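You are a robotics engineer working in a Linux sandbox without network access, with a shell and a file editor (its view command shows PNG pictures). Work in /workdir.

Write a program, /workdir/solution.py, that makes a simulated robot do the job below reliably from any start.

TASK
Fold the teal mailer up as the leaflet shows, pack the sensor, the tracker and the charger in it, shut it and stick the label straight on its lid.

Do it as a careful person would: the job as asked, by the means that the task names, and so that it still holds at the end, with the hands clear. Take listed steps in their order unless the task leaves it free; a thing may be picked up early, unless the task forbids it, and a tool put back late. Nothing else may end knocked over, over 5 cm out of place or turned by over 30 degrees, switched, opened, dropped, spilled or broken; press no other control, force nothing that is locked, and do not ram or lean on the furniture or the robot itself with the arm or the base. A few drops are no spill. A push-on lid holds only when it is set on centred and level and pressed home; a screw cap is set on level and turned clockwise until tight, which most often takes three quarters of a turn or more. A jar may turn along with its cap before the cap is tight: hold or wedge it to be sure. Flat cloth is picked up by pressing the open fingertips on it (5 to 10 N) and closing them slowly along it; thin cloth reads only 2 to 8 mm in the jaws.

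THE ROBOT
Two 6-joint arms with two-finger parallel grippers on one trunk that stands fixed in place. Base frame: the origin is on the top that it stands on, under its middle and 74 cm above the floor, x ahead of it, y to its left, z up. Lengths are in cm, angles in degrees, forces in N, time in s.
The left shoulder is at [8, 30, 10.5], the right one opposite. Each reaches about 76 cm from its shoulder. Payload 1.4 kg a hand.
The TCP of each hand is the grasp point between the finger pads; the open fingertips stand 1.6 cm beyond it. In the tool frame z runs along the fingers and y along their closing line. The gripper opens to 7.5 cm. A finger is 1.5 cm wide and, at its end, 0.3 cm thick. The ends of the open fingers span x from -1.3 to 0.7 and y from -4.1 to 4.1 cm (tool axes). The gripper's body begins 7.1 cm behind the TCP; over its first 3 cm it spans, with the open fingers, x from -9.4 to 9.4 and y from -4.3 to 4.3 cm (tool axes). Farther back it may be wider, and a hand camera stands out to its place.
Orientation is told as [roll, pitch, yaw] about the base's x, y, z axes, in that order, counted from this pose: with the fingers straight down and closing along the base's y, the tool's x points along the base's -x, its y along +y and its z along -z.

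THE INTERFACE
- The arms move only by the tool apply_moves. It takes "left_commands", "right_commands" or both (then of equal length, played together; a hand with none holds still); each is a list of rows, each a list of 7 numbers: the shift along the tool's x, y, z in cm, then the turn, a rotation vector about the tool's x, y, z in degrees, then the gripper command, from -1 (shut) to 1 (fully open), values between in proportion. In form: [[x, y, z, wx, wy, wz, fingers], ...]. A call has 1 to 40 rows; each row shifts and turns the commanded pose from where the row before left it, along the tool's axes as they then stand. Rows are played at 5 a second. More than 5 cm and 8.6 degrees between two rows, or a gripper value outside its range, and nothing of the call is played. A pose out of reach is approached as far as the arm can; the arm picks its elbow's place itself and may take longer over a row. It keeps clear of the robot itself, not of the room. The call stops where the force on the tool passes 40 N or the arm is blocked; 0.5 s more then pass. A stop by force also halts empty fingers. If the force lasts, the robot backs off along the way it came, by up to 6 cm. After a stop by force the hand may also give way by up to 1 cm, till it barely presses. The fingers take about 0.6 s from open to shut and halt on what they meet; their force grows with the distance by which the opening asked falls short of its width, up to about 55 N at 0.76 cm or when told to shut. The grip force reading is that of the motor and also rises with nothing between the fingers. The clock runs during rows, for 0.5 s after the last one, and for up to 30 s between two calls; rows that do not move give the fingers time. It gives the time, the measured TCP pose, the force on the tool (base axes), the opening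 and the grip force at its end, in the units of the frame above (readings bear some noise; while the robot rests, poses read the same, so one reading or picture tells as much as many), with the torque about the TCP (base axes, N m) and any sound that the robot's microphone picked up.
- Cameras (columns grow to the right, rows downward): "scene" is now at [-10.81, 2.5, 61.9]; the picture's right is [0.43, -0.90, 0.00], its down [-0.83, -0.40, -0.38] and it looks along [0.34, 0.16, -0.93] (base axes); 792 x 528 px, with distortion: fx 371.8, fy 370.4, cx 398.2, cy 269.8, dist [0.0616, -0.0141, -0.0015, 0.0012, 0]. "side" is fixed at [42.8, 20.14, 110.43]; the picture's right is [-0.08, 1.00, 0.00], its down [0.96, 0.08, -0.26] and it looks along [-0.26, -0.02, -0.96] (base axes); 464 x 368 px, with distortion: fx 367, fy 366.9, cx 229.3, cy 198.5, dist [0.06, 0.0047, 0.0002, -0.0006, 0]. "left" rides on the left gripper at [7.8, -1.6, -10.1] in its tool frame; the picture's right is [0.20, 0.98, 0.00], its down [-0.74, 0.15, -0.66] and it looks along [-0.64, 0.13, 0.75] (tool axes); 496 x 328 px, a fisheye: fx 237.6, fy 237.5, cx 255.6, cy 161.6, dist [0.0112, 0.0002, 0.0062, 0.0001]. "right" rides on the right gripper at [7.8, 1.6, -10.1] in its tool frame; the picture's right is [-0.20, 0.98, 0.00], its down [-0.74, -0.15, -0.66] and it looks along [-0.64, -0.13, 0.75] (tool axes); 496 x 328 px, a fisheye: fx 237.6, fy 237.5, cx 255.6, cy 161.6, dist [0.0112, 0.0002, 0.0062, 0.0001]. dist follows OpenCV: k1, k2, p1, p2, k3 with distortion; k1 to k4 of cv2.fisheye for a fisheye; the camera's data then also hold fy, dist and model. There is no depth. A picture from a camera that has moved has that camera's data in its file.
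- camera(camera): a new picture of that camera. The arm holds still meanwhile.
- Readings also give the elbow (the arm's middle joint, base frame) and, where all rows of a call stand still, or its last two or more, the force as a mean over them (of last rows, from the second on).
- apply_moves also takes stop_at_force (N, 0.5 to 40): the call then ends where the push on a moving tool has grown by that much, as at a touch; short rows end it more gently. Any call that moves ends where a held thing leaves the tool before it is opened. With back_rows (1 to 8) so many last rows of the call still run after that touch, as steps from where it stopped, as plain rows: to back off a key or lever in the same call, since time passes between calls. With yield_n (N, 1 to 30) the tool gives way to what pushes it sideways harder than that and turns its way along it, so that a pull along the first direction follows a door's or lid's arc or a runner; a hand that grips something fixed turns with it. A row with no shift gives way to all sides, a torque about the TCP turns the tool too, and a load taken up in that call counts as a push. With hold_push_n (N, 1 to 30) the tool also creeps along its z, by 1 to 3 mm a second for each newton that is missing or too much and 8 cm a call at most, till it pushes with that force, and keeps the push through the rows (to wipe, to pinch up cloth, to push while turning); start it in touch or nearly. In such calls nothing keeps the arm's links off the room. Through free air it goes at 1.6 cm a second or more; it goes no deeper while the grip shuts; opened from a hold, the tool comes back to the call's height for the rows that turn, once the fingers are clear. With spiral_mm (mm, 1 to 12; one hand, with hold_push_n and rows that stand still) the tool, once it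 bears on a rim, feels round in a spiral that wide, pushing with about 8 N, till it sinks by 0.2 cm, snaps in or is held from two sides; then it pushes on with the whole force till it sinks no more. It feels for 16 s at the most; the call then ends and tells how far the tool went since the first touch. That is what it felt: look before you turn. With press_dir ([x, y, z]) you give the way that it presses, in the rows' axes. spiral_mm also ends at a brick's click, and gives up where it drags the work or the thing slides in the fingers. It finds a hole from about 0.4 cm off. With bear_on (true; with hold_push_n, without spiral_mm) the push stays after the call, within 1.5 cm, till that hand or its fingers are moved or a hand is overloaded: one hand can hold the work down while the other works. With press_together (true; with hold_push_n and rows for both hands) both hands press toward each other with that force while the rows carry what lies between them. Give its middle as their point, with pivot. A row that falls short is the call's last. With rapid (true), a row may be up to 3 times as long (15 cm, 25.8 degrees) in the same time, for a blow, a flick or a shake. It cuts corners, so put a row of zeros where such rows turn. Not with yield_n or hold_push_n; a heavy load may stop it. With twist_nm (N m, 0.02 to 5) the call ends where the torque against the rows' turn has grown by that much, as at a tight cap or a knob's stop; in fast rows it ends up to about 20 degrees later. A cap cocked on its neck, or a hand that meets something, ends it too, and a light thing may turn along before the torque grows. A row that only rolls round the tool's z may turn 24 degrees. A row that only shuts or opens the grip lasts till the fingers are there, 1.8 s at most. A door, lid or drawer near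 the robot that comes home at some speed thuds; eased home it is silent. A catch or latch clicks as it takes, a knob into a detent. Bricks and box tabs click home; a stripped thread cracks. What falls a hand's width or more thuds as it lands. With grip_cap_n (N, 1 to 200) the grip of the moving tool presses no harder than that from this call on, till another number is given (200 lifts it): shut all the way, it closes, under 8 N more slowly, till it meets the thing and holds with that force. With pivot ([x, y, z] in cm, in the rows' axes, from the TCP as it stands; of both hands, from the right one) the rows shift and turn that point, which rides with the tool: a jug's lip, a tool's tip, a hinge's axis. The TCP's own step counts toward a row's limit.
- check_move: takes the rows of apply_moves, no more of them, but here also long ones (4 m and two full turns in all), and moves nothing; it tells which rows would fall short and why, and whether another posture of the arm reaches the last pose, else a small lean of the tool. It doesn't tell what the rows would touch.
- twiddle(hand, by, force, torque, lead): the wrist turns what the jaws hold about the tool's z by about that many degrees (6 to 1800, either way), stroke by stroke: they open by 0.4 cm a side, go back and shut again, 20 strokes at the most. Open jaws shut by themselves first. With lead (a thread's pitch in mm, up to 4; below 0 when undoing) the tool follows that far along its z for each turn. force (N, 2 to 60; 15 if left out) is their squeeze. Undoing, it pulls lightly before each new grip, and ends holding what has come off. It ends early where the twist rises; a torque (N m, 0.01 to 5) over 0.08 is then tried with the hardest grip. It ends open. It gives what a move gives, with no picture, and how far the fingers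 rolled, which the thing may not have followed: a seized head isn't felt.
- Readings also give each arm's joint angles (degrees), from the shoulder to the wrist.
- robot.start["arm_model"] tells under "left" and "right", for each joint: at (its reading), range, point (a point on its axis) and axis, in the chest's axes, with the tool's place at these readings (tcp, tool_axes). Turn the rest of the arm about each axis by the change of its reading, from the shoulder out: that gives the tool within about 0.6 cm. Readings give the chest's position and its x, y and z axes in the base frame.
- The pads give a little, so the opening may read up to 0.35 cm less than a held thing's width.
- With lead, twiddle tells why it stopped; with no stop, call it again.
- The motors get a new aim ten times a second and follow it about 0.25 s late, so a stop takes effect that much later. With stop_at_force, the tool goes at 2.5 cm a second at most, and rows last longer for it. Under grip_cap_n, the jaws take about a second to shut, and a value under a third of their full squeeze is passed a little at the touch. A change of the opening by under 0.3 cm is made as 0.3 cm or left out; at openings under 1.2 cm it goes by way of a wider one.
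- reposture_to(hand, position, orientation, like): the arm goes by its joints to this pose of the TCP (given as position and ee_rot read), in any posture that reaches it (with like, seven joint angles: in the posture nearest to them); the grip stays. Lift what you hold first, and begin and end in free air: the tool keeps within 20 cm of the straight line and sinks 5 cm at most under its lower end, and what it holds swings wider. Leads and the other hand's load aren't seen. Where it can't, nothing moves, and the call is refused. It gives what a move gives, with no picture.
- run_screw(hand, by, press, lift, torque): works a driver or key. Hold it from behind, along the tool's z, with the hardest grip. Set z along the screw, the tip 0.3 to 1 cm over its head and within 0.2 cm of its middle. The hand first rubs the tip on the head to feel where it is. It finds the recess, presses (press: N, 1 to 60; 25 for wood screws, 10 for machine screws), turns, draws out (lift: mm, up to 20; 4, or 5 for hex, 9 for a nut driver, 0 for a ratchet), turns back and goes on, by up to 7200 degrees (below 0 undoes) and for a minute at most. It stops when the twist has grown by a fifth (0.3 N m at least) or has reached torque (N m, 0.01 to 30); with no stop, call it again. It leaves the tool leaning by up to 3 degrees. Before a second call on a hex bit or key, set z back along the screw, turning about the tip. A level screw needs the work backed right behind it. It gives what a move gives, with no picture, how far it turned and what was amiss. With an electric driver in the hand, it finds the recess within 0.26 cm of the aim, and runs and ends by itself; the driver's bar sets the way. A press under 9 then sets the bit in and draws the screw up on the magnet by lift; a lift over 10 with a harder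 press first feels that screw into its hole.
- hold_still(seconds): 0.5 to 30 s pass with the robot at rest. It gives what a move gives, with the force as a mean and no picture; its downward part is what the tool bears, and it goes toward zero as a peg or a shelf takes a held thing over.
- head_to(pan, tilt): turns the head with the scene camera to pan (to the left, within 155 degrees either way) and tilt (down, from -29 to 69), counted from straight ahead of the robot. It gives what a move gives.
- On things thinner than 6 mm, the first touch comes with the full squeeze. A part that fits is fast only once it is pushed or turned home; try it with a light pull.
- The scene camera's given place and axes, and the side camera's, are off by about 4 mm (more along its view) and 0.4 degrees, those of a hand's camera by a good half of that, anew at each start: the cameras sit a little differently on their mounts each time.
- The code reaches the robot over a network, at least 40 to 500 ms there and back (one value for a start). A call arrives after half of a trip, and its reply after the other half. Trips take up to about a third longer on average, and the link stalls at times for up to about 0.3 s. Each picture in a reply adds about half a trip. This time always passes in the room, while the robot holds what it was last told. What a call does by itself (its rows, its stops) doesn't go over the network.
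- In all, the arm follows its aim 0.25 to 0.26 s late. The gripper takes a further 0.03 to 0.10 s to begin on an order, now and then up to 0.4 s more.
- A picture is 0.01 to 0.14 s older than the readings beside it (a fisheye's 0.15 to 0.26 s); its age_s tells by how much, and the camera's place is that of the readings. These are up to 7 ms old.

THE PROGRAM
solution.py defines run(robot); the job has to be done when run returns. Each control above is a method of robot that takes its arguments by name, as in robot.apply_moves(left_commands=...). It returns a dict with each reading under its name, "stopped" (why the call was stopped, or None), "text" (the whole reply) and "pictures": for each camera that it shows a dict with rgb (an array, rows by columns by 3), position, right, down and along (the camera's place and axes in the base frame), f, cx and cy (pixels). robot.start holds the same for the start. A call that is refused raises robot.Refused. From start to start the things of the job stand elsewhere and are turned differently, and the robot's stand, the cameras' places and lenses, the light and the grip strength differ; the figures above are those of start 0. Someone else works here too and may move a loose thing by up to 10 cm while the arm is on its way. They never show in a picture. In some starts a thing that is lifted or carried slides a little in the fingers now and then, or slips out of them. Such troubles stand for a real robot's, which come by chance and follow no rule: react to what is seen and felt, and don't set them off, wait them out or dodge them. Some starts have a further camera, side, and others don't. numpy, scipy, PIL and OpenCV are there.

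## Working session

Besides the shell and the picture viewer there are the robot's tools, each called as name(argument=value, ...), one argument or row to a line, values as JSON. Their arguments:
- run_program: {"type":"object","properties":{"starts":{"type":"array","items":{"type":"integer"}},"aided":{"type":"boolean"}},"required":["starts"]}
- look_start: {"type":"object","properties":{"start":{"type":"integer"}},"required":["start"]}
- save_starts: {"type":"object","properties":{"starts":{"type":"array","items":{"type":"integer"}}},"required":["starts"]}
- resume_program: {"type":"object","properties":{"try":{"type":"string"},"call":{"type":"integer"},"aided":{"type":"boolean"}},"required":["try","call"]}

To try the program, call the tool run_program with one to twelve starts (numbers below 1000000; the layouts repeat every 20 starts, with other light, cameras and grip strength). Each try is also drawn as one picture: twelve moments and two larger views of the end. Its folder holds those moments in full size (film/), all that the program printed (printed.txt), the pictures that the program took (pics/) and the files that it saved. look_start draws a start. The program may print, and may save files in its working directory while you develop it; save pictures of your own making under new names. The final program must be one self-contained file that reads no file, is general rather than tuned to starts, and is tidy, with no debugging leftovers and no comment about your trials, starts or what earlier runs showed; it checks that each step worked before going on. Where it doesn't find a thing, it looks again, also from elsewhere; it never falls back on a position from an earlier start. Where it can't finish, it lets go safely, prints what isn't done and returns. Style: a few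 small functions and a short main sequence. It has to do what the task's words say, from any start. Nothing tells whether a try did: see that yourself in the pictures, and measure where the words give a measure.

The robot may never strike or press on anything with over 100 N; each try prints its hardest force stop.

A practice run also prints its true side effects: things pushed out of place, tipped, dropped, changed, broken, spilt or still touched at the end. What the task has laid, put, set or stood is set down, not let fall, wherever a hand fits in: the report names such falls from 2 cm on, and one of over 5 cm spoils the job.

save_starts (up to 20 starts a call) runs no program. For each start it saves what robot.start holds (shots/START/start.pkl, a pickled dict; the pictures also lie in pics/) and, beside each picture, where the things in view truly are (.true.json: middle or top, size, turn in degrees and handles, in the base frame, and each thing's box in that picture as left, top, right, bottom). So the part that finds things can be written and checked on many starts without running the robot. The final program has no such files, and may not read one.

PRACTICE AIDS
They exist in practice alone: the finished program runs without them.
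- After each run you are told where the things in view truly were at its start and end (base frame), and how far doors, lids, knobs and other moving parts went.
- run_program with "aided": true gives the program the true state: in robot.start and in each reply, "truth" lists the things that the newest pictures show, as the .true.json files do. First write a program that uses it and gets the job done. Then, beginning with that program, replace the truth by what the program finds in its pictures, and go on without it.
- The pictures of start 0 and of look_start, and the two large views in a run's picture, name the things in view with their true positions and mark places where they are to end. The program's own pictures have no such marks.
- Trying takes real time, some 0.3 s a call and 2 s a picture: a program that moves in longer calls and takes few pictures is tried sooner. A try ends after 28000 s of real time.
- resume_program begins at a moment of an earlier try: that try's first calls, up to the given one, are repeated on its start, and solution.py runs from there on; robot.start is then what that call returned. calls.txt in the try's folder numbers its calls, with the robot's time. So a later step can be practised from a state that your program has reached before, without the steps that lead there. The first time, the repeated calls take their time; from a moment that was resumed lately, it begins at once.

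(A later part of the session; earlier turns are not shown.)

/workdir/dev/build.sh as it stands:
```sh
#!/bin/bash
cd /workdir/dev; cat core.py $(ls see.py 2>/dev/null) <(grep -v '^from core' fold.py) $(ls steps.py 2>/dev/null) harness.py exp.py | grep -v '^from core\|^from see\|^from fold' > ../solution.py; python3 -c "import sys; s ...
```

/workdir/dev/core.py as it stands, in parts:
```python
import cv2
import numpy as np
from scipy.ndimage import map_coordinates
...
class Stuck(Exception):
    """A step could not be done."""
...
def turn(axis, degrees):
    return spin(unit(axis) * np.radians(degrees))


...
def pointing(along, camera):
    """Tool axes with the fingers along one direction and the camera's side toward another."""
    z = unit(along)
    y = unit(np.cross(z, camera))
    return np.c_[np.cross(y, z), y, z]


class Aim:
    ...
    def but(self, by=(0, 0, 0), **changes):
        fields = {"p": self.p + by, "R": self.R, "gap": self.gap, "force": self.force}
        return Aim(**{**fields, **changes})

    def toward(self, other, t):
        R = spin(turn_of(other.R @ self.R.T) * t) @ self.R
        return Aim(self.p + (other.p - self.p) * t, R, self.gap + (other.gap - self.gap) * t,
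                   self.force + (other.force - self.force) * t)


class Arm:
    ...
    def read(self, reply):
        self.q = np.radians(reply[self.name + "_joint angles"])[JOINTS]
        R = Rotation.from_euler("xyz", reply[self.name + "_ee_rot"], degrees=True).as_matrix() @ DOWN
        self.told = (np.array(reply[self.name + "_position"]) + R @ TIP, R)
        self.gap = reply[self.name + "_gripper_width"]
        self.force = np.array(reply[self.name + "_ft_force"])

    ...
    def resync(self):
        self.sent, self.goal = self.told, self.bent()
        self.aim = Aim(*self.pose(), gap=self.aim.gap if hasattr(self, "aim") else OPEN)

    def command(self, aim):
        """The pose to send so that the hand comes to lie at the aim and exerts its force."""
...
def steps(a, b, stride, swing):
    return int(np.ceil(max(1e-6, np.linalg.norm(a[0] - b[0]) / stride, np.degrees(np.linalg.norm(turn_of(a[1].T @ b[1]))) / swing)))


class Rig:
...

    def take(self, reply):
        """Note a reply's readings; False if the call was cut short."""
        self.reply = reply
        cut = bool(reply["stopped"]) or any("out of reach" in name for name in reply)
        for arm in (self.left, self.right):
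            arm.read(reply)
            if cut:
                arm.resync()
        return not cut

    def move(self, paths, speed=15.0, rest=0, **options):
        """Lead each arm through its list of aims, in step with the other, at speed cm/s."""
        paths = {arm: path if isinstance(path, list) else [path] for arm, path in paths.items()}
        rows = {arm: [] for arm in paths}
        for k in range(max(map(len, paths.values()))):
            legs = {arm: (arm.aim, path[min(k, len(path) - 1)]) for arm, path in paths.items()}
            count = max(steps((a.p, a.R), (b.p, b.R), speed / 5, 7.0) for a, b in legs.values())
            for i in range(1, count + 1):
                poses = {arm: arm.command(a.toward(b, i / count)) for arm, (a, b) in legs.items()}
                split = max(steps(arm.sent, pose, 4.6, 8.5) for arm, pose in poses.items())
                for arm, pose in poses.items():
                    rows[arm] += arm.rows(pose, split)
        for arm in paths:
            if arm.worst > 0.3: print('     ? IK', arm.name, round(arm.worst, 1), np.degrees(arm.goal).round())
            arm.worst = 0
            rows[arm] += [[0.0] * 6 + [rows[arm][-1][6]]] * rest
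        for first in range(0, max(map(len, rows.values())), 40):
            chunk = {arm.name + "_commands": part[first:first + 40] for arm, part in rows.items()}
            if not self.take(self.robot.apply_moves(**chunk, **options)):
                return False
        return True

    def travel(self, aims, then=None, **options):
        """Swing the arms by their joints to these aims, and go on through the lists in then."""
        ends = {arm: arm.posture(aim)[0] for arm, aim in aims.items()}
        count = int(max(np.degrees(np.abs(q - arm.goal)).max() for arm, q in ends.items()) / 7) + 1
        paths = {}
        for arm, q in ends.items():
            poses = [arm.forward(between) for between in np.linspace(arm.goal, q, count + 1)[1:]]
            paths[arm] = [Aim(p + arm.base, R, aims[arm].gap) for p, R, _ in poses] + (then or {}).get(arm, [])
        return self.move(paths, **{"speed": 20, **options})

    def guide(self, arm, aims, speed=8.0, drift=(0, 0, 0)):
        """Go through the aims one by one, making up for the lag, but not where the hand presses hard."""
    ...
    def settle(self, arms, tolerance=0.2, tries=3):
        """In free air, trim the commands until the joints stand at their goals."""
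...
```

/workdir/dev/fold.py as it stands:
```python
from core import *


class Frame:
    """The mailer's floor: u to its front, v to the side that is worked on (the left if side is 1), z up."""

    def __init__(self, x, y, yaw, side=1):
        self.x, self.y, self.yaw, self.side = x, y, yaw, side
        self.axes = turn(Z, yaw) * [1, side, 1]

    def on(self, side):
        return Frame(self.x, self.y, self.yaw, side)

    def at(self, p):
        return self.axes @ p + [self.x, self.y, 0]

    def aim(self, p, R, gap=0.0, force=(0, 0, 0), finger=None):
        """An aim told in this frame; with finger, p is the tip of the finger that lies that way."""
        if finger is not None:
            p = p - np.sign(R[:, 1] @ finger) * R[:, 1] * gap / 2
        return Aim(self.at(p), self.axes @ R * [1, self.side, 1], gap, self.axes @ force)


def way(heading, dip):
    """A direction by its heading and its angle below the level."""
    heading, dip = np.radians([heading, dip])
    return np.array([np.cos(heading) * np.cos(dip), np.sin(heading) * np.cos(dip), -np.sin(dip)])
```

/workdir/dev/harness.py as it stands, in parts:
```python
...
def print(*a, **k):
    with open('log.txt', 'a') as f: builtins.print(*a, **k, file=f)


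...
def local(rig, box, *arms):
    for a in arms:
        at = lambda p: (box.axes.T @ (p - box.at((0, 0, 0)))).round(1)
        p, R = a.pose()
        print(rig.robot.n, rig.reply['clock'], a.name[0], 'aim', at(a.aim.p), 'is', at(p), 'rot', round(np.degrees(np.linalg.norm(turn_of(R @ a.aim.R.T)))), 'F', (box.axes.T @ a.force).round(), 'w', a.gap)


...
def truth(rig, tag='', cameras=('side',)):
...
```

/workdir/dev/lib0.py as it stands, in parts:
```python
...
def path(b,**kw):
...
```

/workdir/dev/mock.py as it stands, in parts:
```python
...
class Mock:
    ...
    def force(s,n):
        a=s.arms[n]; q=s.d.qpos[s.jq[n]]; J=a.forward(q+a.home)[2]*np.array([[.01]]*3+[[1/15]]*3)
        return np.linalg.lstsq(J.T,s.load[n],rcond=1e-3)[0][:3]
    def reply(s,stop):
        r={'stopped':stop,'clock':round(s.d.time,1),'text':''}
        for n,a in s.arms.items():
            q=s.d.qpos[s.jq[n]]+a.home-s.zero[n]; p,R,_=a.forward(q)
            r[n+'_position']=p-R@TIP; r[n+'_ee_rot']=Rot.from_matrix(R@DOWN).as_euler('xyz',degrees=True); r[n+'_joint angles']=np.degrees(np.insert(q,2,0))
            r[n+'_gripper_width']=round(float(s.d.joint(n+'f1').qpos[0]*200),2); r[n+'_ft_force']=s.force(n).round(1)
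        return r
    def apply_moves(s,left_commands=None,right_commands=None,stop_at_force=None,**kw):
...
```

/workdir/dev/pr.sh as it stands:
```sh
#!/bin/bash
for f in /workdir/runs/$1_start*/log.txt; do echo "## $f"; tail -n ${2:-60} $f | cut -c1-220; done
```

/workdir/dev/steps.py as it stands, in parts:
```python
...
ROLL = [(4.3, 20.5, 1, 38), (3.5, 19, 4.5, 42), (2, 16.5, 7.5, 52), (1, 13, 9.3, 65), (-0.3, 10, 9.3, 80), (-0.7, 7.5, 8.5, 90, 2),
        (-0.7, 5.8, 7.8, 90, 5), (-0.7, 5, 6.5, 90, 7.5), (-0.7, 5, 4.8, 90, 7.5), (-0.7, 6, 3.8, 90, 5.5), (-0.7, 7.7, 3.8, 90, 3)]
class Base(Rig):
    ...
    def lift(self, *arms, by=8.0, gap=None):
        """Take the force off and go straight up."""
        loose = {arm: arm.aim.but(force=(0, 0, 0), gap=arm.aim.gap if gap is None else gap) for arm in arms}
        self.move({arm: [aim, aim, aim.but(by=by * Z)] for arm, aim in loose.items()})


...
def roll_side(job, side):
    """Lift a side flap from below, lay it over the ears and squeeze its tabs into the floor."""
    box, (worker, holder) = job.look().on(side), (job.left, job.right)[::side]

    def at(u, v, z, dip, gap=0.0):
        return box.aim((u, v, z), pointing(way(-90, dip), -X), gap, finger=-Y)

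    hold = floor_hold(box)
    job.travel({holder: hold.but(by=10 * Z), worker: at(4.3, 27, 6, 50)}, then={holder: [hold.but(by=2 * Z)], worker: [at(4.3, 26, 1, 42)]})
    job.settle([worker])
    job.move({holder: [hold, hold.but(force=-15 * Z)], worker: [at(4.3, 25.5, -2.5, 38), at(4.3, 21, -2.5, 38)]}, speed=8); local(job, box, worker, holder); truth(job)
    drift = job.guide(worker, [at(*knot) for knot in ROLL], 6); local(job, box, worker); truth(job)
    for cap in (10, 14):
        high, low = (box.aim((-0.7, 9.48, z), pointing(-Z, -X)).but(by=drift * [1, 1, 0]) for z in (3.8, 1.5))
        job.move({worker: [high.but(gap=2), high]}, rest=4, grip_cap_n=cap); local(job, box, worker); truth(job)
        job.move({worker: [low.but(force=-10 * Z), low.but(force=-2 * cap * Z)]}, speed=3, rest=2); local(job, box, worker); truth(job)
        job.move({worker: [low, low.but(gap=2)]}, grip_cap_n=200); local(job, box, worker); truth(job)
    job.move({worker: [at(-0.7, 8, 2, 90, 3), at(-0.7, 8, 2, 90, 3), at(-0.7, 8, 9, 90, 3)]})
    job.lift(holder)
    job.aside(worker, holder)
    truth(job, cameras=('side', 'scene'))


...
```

```bash
cd /workdir/dev
python3 - <<'EOF'
s=open('core.py').read()
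a=s.index("    def take(self, reply):"); b=s.index("    def travel(self")
s=s[:a]+'''    def take(self, reply):
        """Note a reply's readings, and tell why the call was cut short, if it was."""
        self.reply = reply
        cut = reply["stopped"] or next((f"{name}: {reply[name]}" for name in reply if "out of reach" in name), None)
        for arm in (self.left, self.right):
            arm.read(reply)
            if cut:
                arm.resync()
        return cut

    def play(self, ticks, **options):
        """Send the arms through these aims, a row or more for each; tells how many were begun, and what cut it."""
        rows, begun = {arm: [] for arm in ticks[0]}, []
        for count, tick in enumerate(ticks, 1):
            poses = {arm: arm.command(aim) for arm, aim in tick.items()}
            split = max(steps(arm.sent, pose, 4.6, 8.5) for arm, pose in poses.items())
            begun += [count] * split
            for arm, pose in poses.items():
                rows[arm] += arm.rows(pose, split)
        for arm in rows:  # DEV
            if arm.worst > 0.3: print('     ? IK', arm.name, round(arm.worst, 1), np.degrees(arm.goal).round())  # DEV
            arm.worst = 0  # DEV
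        for first in range(0, len(begun), 40):
            chunk = {arm.name + "_commands": part[first:first + 40] for arm, part in rows.items()}
            cut = self.take(self.robot.apply_moves(**chunk, **options))
            if cut:
                row = re.search(r"row (\\d+)", cut)
                return begun[min(first + (int(row[1]) - 1 if row else 0), len(begun) - 1)], cut
        return len(ticks), None

    def move(self, paths, speed=15.0, rest=0, **options):
        """Lead each arm through its list of aims, in step with the other, at speed cm/s."""
        paths = {arm: [arm.aim] + (path if isinstance(path, list) else [path]) for arm, path in paths.items()}
        pressing = {arm: arm.aim for arm in (self.left, self.right) if arm.aim.force.any()}
        ticks = []
        for k in range(1, max(map(len, paths.values()))):
            legs = {arm: (path[min(k - 1, len(path) - 1)], path[min(k, len(path) - 1)]) for arm, path in paths.items()}
            count = max(steps((a.p, a.R), (b.p, b.R), speed / 5, 7.0) for a, b in legs.values())
            ticks += [{arm: a.toward(b, i / count) for arm, (a, b) in legs.items()} for i in range(1, count + 1)]
        ticks += ticks[-1:] * rest
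        for _ in range(8):
            begun, cut = self.play(ticks, **options)
            if cut and "left the tool" not in cut and "out of reach" not in cut:
                break
            if not cut or ("out of reach" in cut and begun == len(ticks) and not pressing):
                return
            ticks = [{**pressing, **tick} for tick in ticks[min(begun, len(ticks) - 1):]]
        raise Stuck(f"the arm was held up ({cut})")

'''+s[b:]
s=s.replace("import cv2\n","import re\n\nimport cv2\n").replace("        return self.move(paths, **{","        self.move(paths, **{")
open('core.py','w').write(s)
s=open('steps.py').read()
a=s.index("    drift = job.guide(worker, [at(*knot) for knot in ROLL]"); b=s.index("    job.move({worker: [at(-0.7, 8, 2, 90, 3)")
s=s[:a]+'''    drift = job.guide(worker, [at(*knot) for knot in ROLL[:5]], 6); local(job, box, worker); truth(job)
    for knot in ROLL[5:] + [(-1, 8.6, 2.6, 90, 1.8), (-1, 9.2, 2.3, 90, 0.5)]:
        drift = job.guide(worker, [at(*knot)], 6, drift); local(job, box, worker); truth(job)
    job.move({worker: worker.aim.but(force=-12 * Z)}, rest=3); local(job, box, worker); truth(job)
    job.move({worker: worker.aim.but(force=0 * Z)})
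'''+s[b:]
s=s.replace('''    job.travel({holder: hold.but(by=10 * Z), worker: at(4.3, 27, 6, 50)}, then={holder: [hold.but(by=2 * Z)], worker: [at(4.3, 26, 1, 42)]})
    job.settle([worker])
    job.move({holder: [hold, hold.but(force=-15 * Z)], worker: [at(4.3, 25.5, -2.5, 38), at(4.3, 21, -2.5, 38)]}, speed=8); local(job, box, worker, holder); truth(job)
''','''    def ear(angle, gap, above=0.0):
        tip = turn(Y, angle - 90)
        return box.aim((-5.65, 9.48, above) + tip @ (2.8, 0, 4.0), turn(Y, angle - 85) @ pointing(-Z, -X), gap)

    job.travel({holder: hold.but(by=10 * Z), worker: ear(78, 3.5, 8)}, then={holder: [hold.but(by=2 * Z)], worker: [ear(78, 3.5, 4)]})
    job.move({holder: [hold, hold.but(force=-18 * Z)]}, speed=8)
    drift = job.guide(worker, [ear(78, 3.5, 3.5), ear(78, 3.5)]); local(job, box, worker); truth(job)
    job.move({worker: ear(78, 0).but(by=drift)}, rest=3); local(job, box, worker); truth(job)
    job.move({worker: [ear(88, 0).but(by=drift), ear(98, 0).but(by=drift, force=box.axes @ (2, 0, -2))]}, speed=2, rest=12); local(job, box, worker); truth(job)
    job.move({worker: [ear(92, 0).but(by=drift), ear(92, 3), ear(92, 3), ear(92, 3, 5)]}, speed=6); truth(job)
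    job.move({worker: [at(2, 20, 10, 70), at(4.8, 27, 6, 50), at(4.8, 26, 1, 42)]})
    job.settle([worker])
    job.move({worker: [at(4.8, 25.5, -2.2, 38), at(4.8, 21, -2.2, 38)]}, speed=8); local(job, box, worker, holder); truth(job)
''')
open('steps.py','w').write(s)
EOF
./build.sh
```

```text
(no output)
```

resume_program(
  try="024_start11",
  call=184,
  aided=true,
)

```text
start 11: the program ran to its end; ended at 349 s after 52 calls; force stops 0; side effects: none; picture: runs/026_start11/film.png
truly, at the start (base frame, cm): teal mailer middle [25.8, 9.1, 0.2], turned 92.0 degrees; sensor middle [24.7, -21.1, 0.9], turned 88.0 degrees; teal mailer inside top [25.4, 9.1, 0.3], turned 92.0 degrees; tracker middle [13.4, -19.8, 0.9], turned 118.0 degrees; charger middle [1.3, -14.4, 0.9], turned 87.0 degrees; label middle [13.2, 53.2, 7.5], turned 119.0 degrees; teal mailer right front ear middle [34.1, 21.3, 0.2], turned to -0.0 degrees (shut 90.0, open 0.0); teal mailer right inner wall middle [25.3, 29.0, 0.2], turned to 0.0 degrees (shut 90.0, open 0.0); teal mailer right wall top middle [25.4, 25.6, 0.2], turned to 0.0 degrees (shut 90.0, open 0.0); teal mailer right outer wall middle [25.5, 22.1, 0.2], turned to -0.0 degrees (shut 90.0, open 0.0); teal mailer front wall middle [34.6, 9.3, 0.2], turned to -0.0 degrees (shut 90.0, open 0.0); teal mailer left inner wall middle [26.4, -10.8, 0.2], turned to 0.0 degrees (shut 90.0, open 0.0); teal mailer right back ear middle [16.8, 20.8, 0.2], turned to 0.0 degrees (shut 90.0, open 0.0); teal mailer left wall top middle [26.3, -7.4, 0.2], turned to 0.0 degrees (shut 90.0, open 0.0); teal mailer left front ear middle [34.8, -2.6, 0.2], turned to -0.0 degrees (shut 90.0, open 0.0); teal mailer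 left outer wall middle [26.2, -3.9, 0.2], turned to -0.0 degrees (shut 90.0, open 0.0)
truly, at the end (base frame, cm): teal mailer middle [32.9, -1.0, 0.2], turned 82.0 degrees; sensor middle [28.4, -31.4, 0.9], turned 85.0 degrees; teal mailer inside top [32.5, -0.9, 0.3], turned 82.0 degrees; tracker middle [12.6, -24.3, 0.9], turned 115.0 degrees; charger middle [1.3, -14.4, 0.9], turned 87.0 degrees; label middle [13.2, 53.2, 7.5], turned 119.0 degrees; teal mailer left inner wall middle [30.3, -20.7, 0.2], turned to -0.0 degrees (shut 90.0, open 0.0); teal mailer left wall top middle [30.7, -17.3, 0.2], turned to -0.0 degrees (shut 90.0, open 0.0); teal mailer right wall top middle [34.7, 12.7, 5.4], turned to 33.7 degrees (shut 90.0, open 0.0); teal mailer right lid wing middle [23.4, 11.4, 9.7], turned to 0.1 degrees (shut 90.0, open 0.0); teal mailer right inner wall middle [34.4, 10.0, 7.1], turned to 69.5 degrees (shut 90.0, open 0.0); teal mailer left outer wall middle [31.2, -13.9, 0.2], turned to 0.1 degrees (shut 90.0, open 0.0); teal mailer left front ear middle [35.0, -11.1, 3.4], turned to 84.6 degrees (shut 90.0, open 0.0); teal mailer right outer wall middle [34.5, 10.7, 2.6], turned to 51.0 degrees (shut 90.0, open 0.0); teal mailer left lid wing middle [20.5, -10.5, 9.7], turned to 0.8 degrees (shut 90.0, open 0.0); teal mailer right back ear middle [30.5, 9.0, 3.5], turned to 89.1 degrees (shut 90.0, open 0.0)
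truly, parts that move: teal mailer right front ear turns from 90 (shut) to 0 (open) degrees: -0 at the start, -0 to 97.2 on the way, 82.9 at the end; teal mailer right inner wall turns from 90 (shut) to 0 (open) degrees: 0 at the start, 0 to 122 on the way, 69.5 at the end; teal mailer right wall top turns from 90 (shut) to 0 (open) degrees: 0 at the start, 0 to 68.3 on the way, 33.7 at the end; teal mailer right outer wall turns from 90 (shut) to 0 (open) degrees: -0 at the start, -0 to 90.8 on the way, 51 at the end; teal mailer front wall turns from 90 (shut) to 0 (open) degrees: -0 at the start, -0 to 92.3 on the way, 85.3 at the end; teal mailer left inner wall turns from 90 (shut) to 0 (open) degrees: 0 at the start, 0 to 0 on the way, -0 at the end; teal mailer right back ear turns from 90 (shut) to 0 (open) degrees: 0 at the start, 0 to 99.1 on the way, 89.1 at the end; teal mailer left wall top turns from 90 (shut) to 0 (open) degrees: 0 at the start, 0 to 0 on the way, -0 at the end
```

```bash
cd /workdir/dev; ./pr.sh 026 152 | tail -n +4 | grep -v '^grip' | sed 's/-be [0-9]* //; s/-fe [0-9]* //' | cut -c1-170
```

```text
190 300.9 l aim [-3.2  9.1  4.9] is [-4.2  9.8  4.2] rot 2 F [ 0. -1.  3.] w 3.49
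  T 191  box [31.9, -0.4, 0.2] -1 tilt 0 +be 90 +fe 81 back 76 front 92
192 302.5 l aim [-2.9  8.9  5. ] is [-3.9  9.4  4.2] rot 2 F [-6.  5.  0.] w 0.23
  T 193  box [31.9, -0.3, 0.2] -1 tilt 0 +be 91 +fe 81 back 76 front 92
194 306.9 l aim [-1.5  8.9  4.1] is [-0.6  9.5  3.6] rot 3 F [-7.  4.  1.] w 0.22
  T 195  box [33.0, -1.0, 0.2] -8 tilt 0 +be 83 +fe 81 back 92 front 92
  T 197  box [33.0, -1.0, 0.2] -8 tilt 0 +be 83 back 77 front 92 +fe 81
202 316.8 l aim [ 4.8 21.  -2.2] is [ 3.7 21.  -2.9] rot 2 F [ 4.  3. -2.] w 0.0
202 316.8 r aim [-0.5 -4.5  0.3] is [-0.8 -5.6  0.1] rot 2 F [ 1. -2. 22.] w 4.01
  T 203  box [33.0, -1.0, 0.2] -8 tilt 0 back 77 front 92
208 323.6 l aim [ 0.2 10.2 10. ] is [-0.7  9.7  9.4] rot 2 F [-6.  3. -3.] w 0.0
  T 209  box [33.0, -1.0, 0.2] -8 tilt 0 +inner 4 +top 5 +be 89 back 77 +outer 87 front 85
210 324.8 l aim [0.1 8.9 9.2] is [-1.   9.1  9.1] rot 2 F [-3.  6. -0.] w 2.03
  T 211  box [33.0, -1.0, 0.2] -8 tilt 0 +inner 12 +top 22 +be 91 back 77 +outer 90 front 85
212 326.3 l aim [0.3 8.3 8.1] is [-1.2  9.1  7.8] rot 4 F [1. 3. 4.] w 5.0
  T 213  box [33.0, -1.0, 0.2] -8 tilt 0 +top 57 +inner 13 +be 96 +outer 91 back 77 front 85
214 327.5 l aim [0.6 8.2 6.8] is [-1.2  9.   6.8] rot 4 F [-1.  1.  6.] w 7.45
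  T 215  box [33.0, -1.0, 0.2] -8 tilt 0 +top 68 +be 99 +inner 26 +outer 91 back 78 +fe 97
216 328.6 l aim [0.9 8.  4.9] is [-0.7  8.4  4.8] rot 3 F [-0. -0.  4.] w 7.47
  T 217  box [33.0, -1.0, 0.2] -8 tilt 0 +be 96 +top 63 +inner 57 +outer 90 +fe 90 back 78 front 85
218 330.1 l aim [0.9 8.2 3.9] is [-0.2  8.   3.6] rot 2 F [-0. -1.  5.] w 5.47
  T 219  box [33.0, -1.0, 0.2] -8 tilt 0 +be 89 +inner 71 +top 63 +outer 88 +fe 89 back 78 front 85
     ! 220 332.0 stopped: stopped in row 1 (left hand): the held thing left the tool; the commanded pose is now the measured one
221 333.2 l aim [0.5 9.2 4. ] is [-0.1  8.4  4.1] rot 2 F [-4.  2. -3.] w 3.01
  T 222  box [33.0, -1.0, 0.2] -8 tilt 0 +be 89 +top 55 +inner 90 +outer 88 +fe 89 back 78 front 85
     ! 223 335.2 stopped: stopped in row 2 (left hand): the held thing left the tool; the commanded pose is now the measured one
224 336.2 l aim [-0.2 10.1  2.6] is [-0.1  8.8  3.8] rot 3 F [-0. -1. 10.] w 1.69
  T 225  box [32.9, -1.0, 0.2] -8 tilt 0 +be 89 +top 52 +inner 112 +outer 90 +fe 90 back 79 front 85
226 337.4 l aim [-0.9 10.5  1.5] is [-0.1  9.1  3.7] rot 4 F [ 5. -4. 13.] w 1.12
  T 227  box [32.9, -1.0, 0.2] -8 tilt 0 +be 90 +top 52 +inner 122 +outer 90 +fe 90 back 80 front 85
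228 338.9 l aim [-0.9 10.5  1.5] is [-0.3  9.2  3.5] rot 4 F [ 3. -3. 23.] w 1.1
  T 229  box [32.9, -1.0, 0.2] -8 tilt 0 +be 90 +top 54 +inner 122 +outer 90 +fe 90 back 80 front 85
  T 235  box [32.9, -1.0, 0.2] -8 tilt 0 +top 34 +inner 70 +outer 51 +be 89
== 10 <lambda> call 236 t 348.8 cpu 1
```

```bash
cd /workdir/dev; python3 - <<'EOF'
s=open('steps.py').read()
a=s.index("    job.move({worker: [ear(88, 0)"); b=s.index("    job.move({worker: [at(2, 20, 10, 70)")
s=s[:a]+'''    job.move({worker: [ear(86, 0).but(by=drift), ear(93, 0).but(by=drift, force=box.axes @ (0, 0, -3))]}, speed=2, rest=15); local(job, box, worker); truth(job)
    job.move({worker: worker.aim.but(gap=3)}, rest=3); local(job, box, worker); truth(job)
    job.lift(worker, by=5); truth(job)
'''+s[b:]
s=s.replace("hold.but(force=-18 * Z)]}, speed=8)\n    drift = job.guide(worker","hold.but(force=-24 * Z)]}, speed=8)\n    drift = job.guide(worker")
s=s.replace("for knot in ROLL[5:] + [(-1, 8.6, 2.6, 90, 1.8), (-1, 9.2, 2.3, 90, 0.5)]:","for knot in ROLL[5:9] + [(-1, 5.6, 3.3, 90, 6), (-1, 7, 2.2, 90, 3.6), (-1, 9.2, 2, 90, 0.5)]:")
open('steps.py','w').write(s)
EOF
./build.sh
```

```text
(no output)
```

resume_program(
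  try="024_start11",
  call=184,
  aided=true,
)

```text
start 11: the program ran to its end; ended at 333 s after 40 calls; force stops 1, the hardest at 40 N; side effects: kit mailer is still touched; kit mailer right side is still touched; kit mailer right inner is still touched; picture: runs/027_start11/film.png
truly, at the start (base frame, cm): teal mailer middle [25.8, 9.1, 0.2], turned 92.0 degrees; sensor middle [24.7, -21.1, 0.9], turned 88.0 degrees; teal mailer inside top [25.4, 9.1, 0.3], turned 92.0 degrees; tracker middle [13.4, -19.8, 0.9], turned 118.0 degrees; charger middle [1.3, -14.4, 0.9], turned 87.0 degrees; label middle [13.2, 53.2, 7.5], turned 119.0 degrees; teal mailer right front ear middle [34.1, 21.3, 0.2], turned to -0.0 degrees (shut 90.0, open 0.0); teal mailer right inner wall middle [25.3, 29.0, 0.2], turned to 0.0 degrees (shut 90.0, open 0.0); teal mailer right wall top middle [25.4, 25.6, 0.2], turned to 0.0 degrees (shut 90.0, open 0.0); teal mailer right outer wall middle [25.5, 22.1, 0.2], turned to -0.0 degrees (shut 90.0, open 0.0); teal mailer front wall middle [34.6, 9.3, 0.2], turned to -0.0 degrees (shut 90.0, open 0.0); teal mailer left inner wall middle [26.4, -10.8, 0.2], turned to 0.0 degrees (shut 90.0, open 0.0); teal mailer right back ear middle [16.8, 20.8, 0.2], turned to 0.0 degrees (shut 90.0, open 0.0); teal mailer left wall top middle [26.3, -7.4, 0.2], turned to 0.0 degrees (shut 90.0, open 0.0); teal mailer left front ear middle [34.8, -2.6, 0.2], turned to -0.0 degrees (shut 90.0, open 0.0); teal mailer left outer wall middle [26.2, -3.9, 0.2], turned to -0.0 degrees (shut 90.0, open 0.0)
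truly, at the end (base frame, cm): teal mailer middle [32.3, -0.6, 0.2], turned 87.0 degrees; sensor middle [28.4, -31.4, 0.9], turned 85.0 degrees; teal mailer inside top [31.9, -0.6, 0.3], turned 87.0 degrees; tracker middle [12.6, -24.3, 0.9], turned 115.0 degrees; charger middle [1.3, -14.4, 0.9], turned 87.0 degrees; label middle [13.2, 53.2, 7.5], turned 119.0 degrees; teal mailer right back ear middle [29.6, 9.1, 3.2], turned to 89.8 degrees (shut 90.0, open 0.0); teal mailer right inner wall middle [32.8, 8.6, 3.6], turned to 112.5 degrees (shut 90.0, open 0.0); teal mailer right outer wall middle [32.8, 9.2, 3.3], turned to 90.3 degrees (shut 90.0, open 0.0); teal mailer right wall top middle [32.8, 8.8, 6.6], turned to 67.4 degrees (shut 90.0, open 0.0); teal mailer left back ear middle [28.5, -9.8, 3.2], turned to 92.6 degrees (shut 90.0, open 0.0); teal mailer right front ear middle [36.1, 8.7, 3.3], turned to 89.8 degrees (shut 90.0, open 0.0); teal mailer left front ear middle [35.1, -10.5, 3.3], turned to 84.6 degrees (shut 90.0, open 0.0); teal mailer left outer wall middle [31.6, -13.6, 0.2], turned to 0.7 degrees (shut 90.0, open 0.0); teal mailer back wall middle [26.5, -0.3, 3.3], turned to 88.2 degrees (shut 90.0, open 0.0); teal mailer front wall middle [38.1, -0.9, 3.3], turned to 86.0 degrees (shut 90.0, open 0.0)
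truly, parts that move: teal mailer right front ear turns from 90 (shut) to 0 (open) degrees: -0 at the start, -0 to 90.2 on the way, 89.8 at the end; teal mailer right inner wall turns from 90 (shut) to 0 (open) degrees: 0 at the start, 0 to 112.5 on the way, 112.5 at the end; teal mailer right wall top turns from 90 (shut) to 0 (open) degrees: 0 at the start, -0.1 to 98.8 on the way, 67.4 at the end; teal mailer right outer wall turns from 90 (shut) to 0 (open) degrees: -0 at the start, -0 to 90.4 on the way, 90.3 at the end; teal mailer front wall turns from 90 (shut) to 0 (open) degrees: -0 at the start, -0 to 92.3 on the way, 86 at the end; teal mailer left inner wall turns from 90 (shut) to 0 (open) degrees: 0 at the start, 0 to 0 on the way, -0 at the end; teal mailer right back ear turns from 90 (shut) to 0 (open) degrees: 0 at the start, 0 to 90.8 on the way, 89.8 at the end; teal mailer left wall top turns from 90 (shut) to 0 (open) degrees: 0 at the start, 0 to 0 on the way, -0 at the end
```

```bash
cd /workdir/dev; ./pr.sh 027 152 | tail -n +6 | grep -v '^grip' | sed 's/-be [0-9]* //; s/-fe [0-9]* //' | cut -c1-170
```

```text
192 302.5 l aim [-2.9  8.9  5.2] is [-3.8  9.4  4.4] rot 2 F [-6.  5. -1.] w 0.23
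  T 193  box [31.9, -0.4, 0.2] -1 tilt 0 +be 90 +fe 81 back 77 front 92
194 307.1 l aim [-1.8  8.9  4.5] is [-2.1  9.4  3.8] rot 1 F [-8.  4.  0.] w 0.22
  T 195  box [32.3, -0.6, 0.2] -3 tilt 0 +be 88 +fe 81 back 90 front 92
196 308.9 l aim [-1.8  8.9  4.5] is [-2.1  9.5  3.6] rot 1 F [-4.  2.  0.] w 3.02
  T 197  box [32.3, -0.6, 0.2] -3 tilt 0 +be 88 +fe 81 back 88 front 92
     ? IK left 0.7 [33. 27. 76. 81. 86. 32.]
  T 199  box [32.3, -0.6, 0.2] -3 tilt 0 +be 88 back 88 front 92 +fe 81
204 317.9 l aim [ 4.8 21.  -2.2] is [ 3.6 21.2 -2.9] rot 2 F [ 5.  3. -1.] w 0.0
204 317.9 r aim [-0.5 -4.5  0.3] is [-1.3 -5.8 -0.4] rot 3 F [ 0.  1. 27.] w 3.98
  T 205  box [32.3, -0.6, 0.2] -3 tilt 0 back 88 front 92
210 324.7 l aim [ 0.2 10.1 10. ] is [-0.6  9.8  9.3] rot 2 F [-6.  4. -2.] w 0.0
  T 211  box [32.3, -0.6, 0.2] -3 tilt 0 +inner 4 +top 5 back 88 +outer 87 +be 89 +fe 89
212 325.9 l aim [0.1 8.8 9.2] is [-0.9  9.4  8.9] rot 3 F [-4.  6.  0.] w 2.03
  T 213  box [32.3, -0.6, 0.2] -3 tilt 0 +inner 11 +top 23 +be 91 +outer 90 back 88 +fe 90
214 327.2 l aim [0.2 7.9 8.2] is [-1.1  9.3  8. ] rot 4 F [-0.  4.  3.] w 5.0
  T 215  box [32.3, -0.6, 0.2] -3 tilt 0 +top 56 +inner 12 +be 91 +outer 90 back 88 +fe 90
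216 328.4 l aim [0.4 7.7 6.7] is [-0.9  8.5  6.3] rot 4 F [1. 1. 4.] w 7.49
  T 217  box [32.3, -0.6, 0.2] -3 tilt 0 +top 87 +inner 9 +be 91 +outer 90 +fe 90 back 88
218 329.5 l aim [0.5 7.8 5.2] is [-0.6  8.3  4.9] rot 3 F [ 1. -1.  6.] w 7.49
  T 219  box [32.3, -0.6, 0.2] -3 tilt 0 +top 98 +inner 14 +be 91 +outer 90 +fe 90 back 88
220 330.7 l aim [0.2 8.  3.6] is [-0.6  7.9  3.5] rot 2 F [ 4. -3.  4.] w 5.98
  T 221  box [32.3, -0.6, 0.2] -3 tilt 0 +inner 30 +top 99 +be 91 +outer 90 +fe 90 back 88 front 86
222 331.8 l aim [-0.1  8.6  2.4] is [-0.8  8.4  1.7] rot 1 F [ 5. -6.  3.] w 3.62
  T 223  box [32.3, -0.6, 0.2] -3 tilt 0 +be 91 +inner 55 +outer 90 +top 99 +fe 90 back 88 front 86
     ! 224 332.9 stopped: stopped in row 1 (right hand): the force on the tool passed its limit at 40 N (the readings are from after the
STUCK the arm was held up (stopped in row 1 (right hand): the force on the tool passed its limit at 40 N (the readings are from after the stop); the commanded pose is now
```

```bash
cd /workdir; ls dev runs | head -80; wc -l dev/*.py solution.py
```

```text
dev:
allv.pkl
build.sh
calib.pkl
core.py
dbg.py
exp.py
flat.py
fold.py
geo.py
harness.py
kin.py
lib0.py
mock.py
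montage.py
mt.py
off.py
pr.sh
see.py
steps.py
sysid.py
t1.py
t10.py
t11.py
t2.py
t3.py
t4.py
t5.py
t6.py
t7.py
t8.py
t9.py
tc.py
te.py
tm.py
tv.py

runs:
002_start0
003_start11
004_start11
005_start11
006_start11
007_start11
008_start11
008_start14
009_start11
010_start11
011_start11
012_start11
013_start11
014_start11
014_start14
015_start11
015_start12
015_start19
015_start7
016_start11
016_start14
017_start11
017_start12
017_start19
018_start11
018_start12
019_start11
019_start12
020_start11
020_start19
021_start11
022_start11
023_start11
024_start11
025_start11
026_start11
027_start11
   273 dev/core.py
    22 dev/dbg.py
    13 dev/exp.py
    40 dev/flat.py
    27 dev/fold.py
    42 dev/geo.py
   103 dev/harness.py
    35 dev/kin.py
    73 dev/lib0.py
   164 dev/mock.py
    17 dev/montage.py
    15 dev/mt.py
    15 dev/off.py
   153 dev/see.py
   263 dev/steps.py
    19 dev/sysid.py
    20 dev/t1.py
    13 dev/t10.py
    23 dev/t11.py
    16 dev/t2.py
    24 dev/t3.py
    20 dev/t4.py
    14 dev/t5.py
     7 dev/t6.py
    12 dev/t7.py
     6 dev/t8.py
    20 dev/t9.py
    23 dev/tc.py
     9 dev/te.py
    30 dev/tm.py
    19 dev/tv.py
   828 solution.py
  2358 total
```

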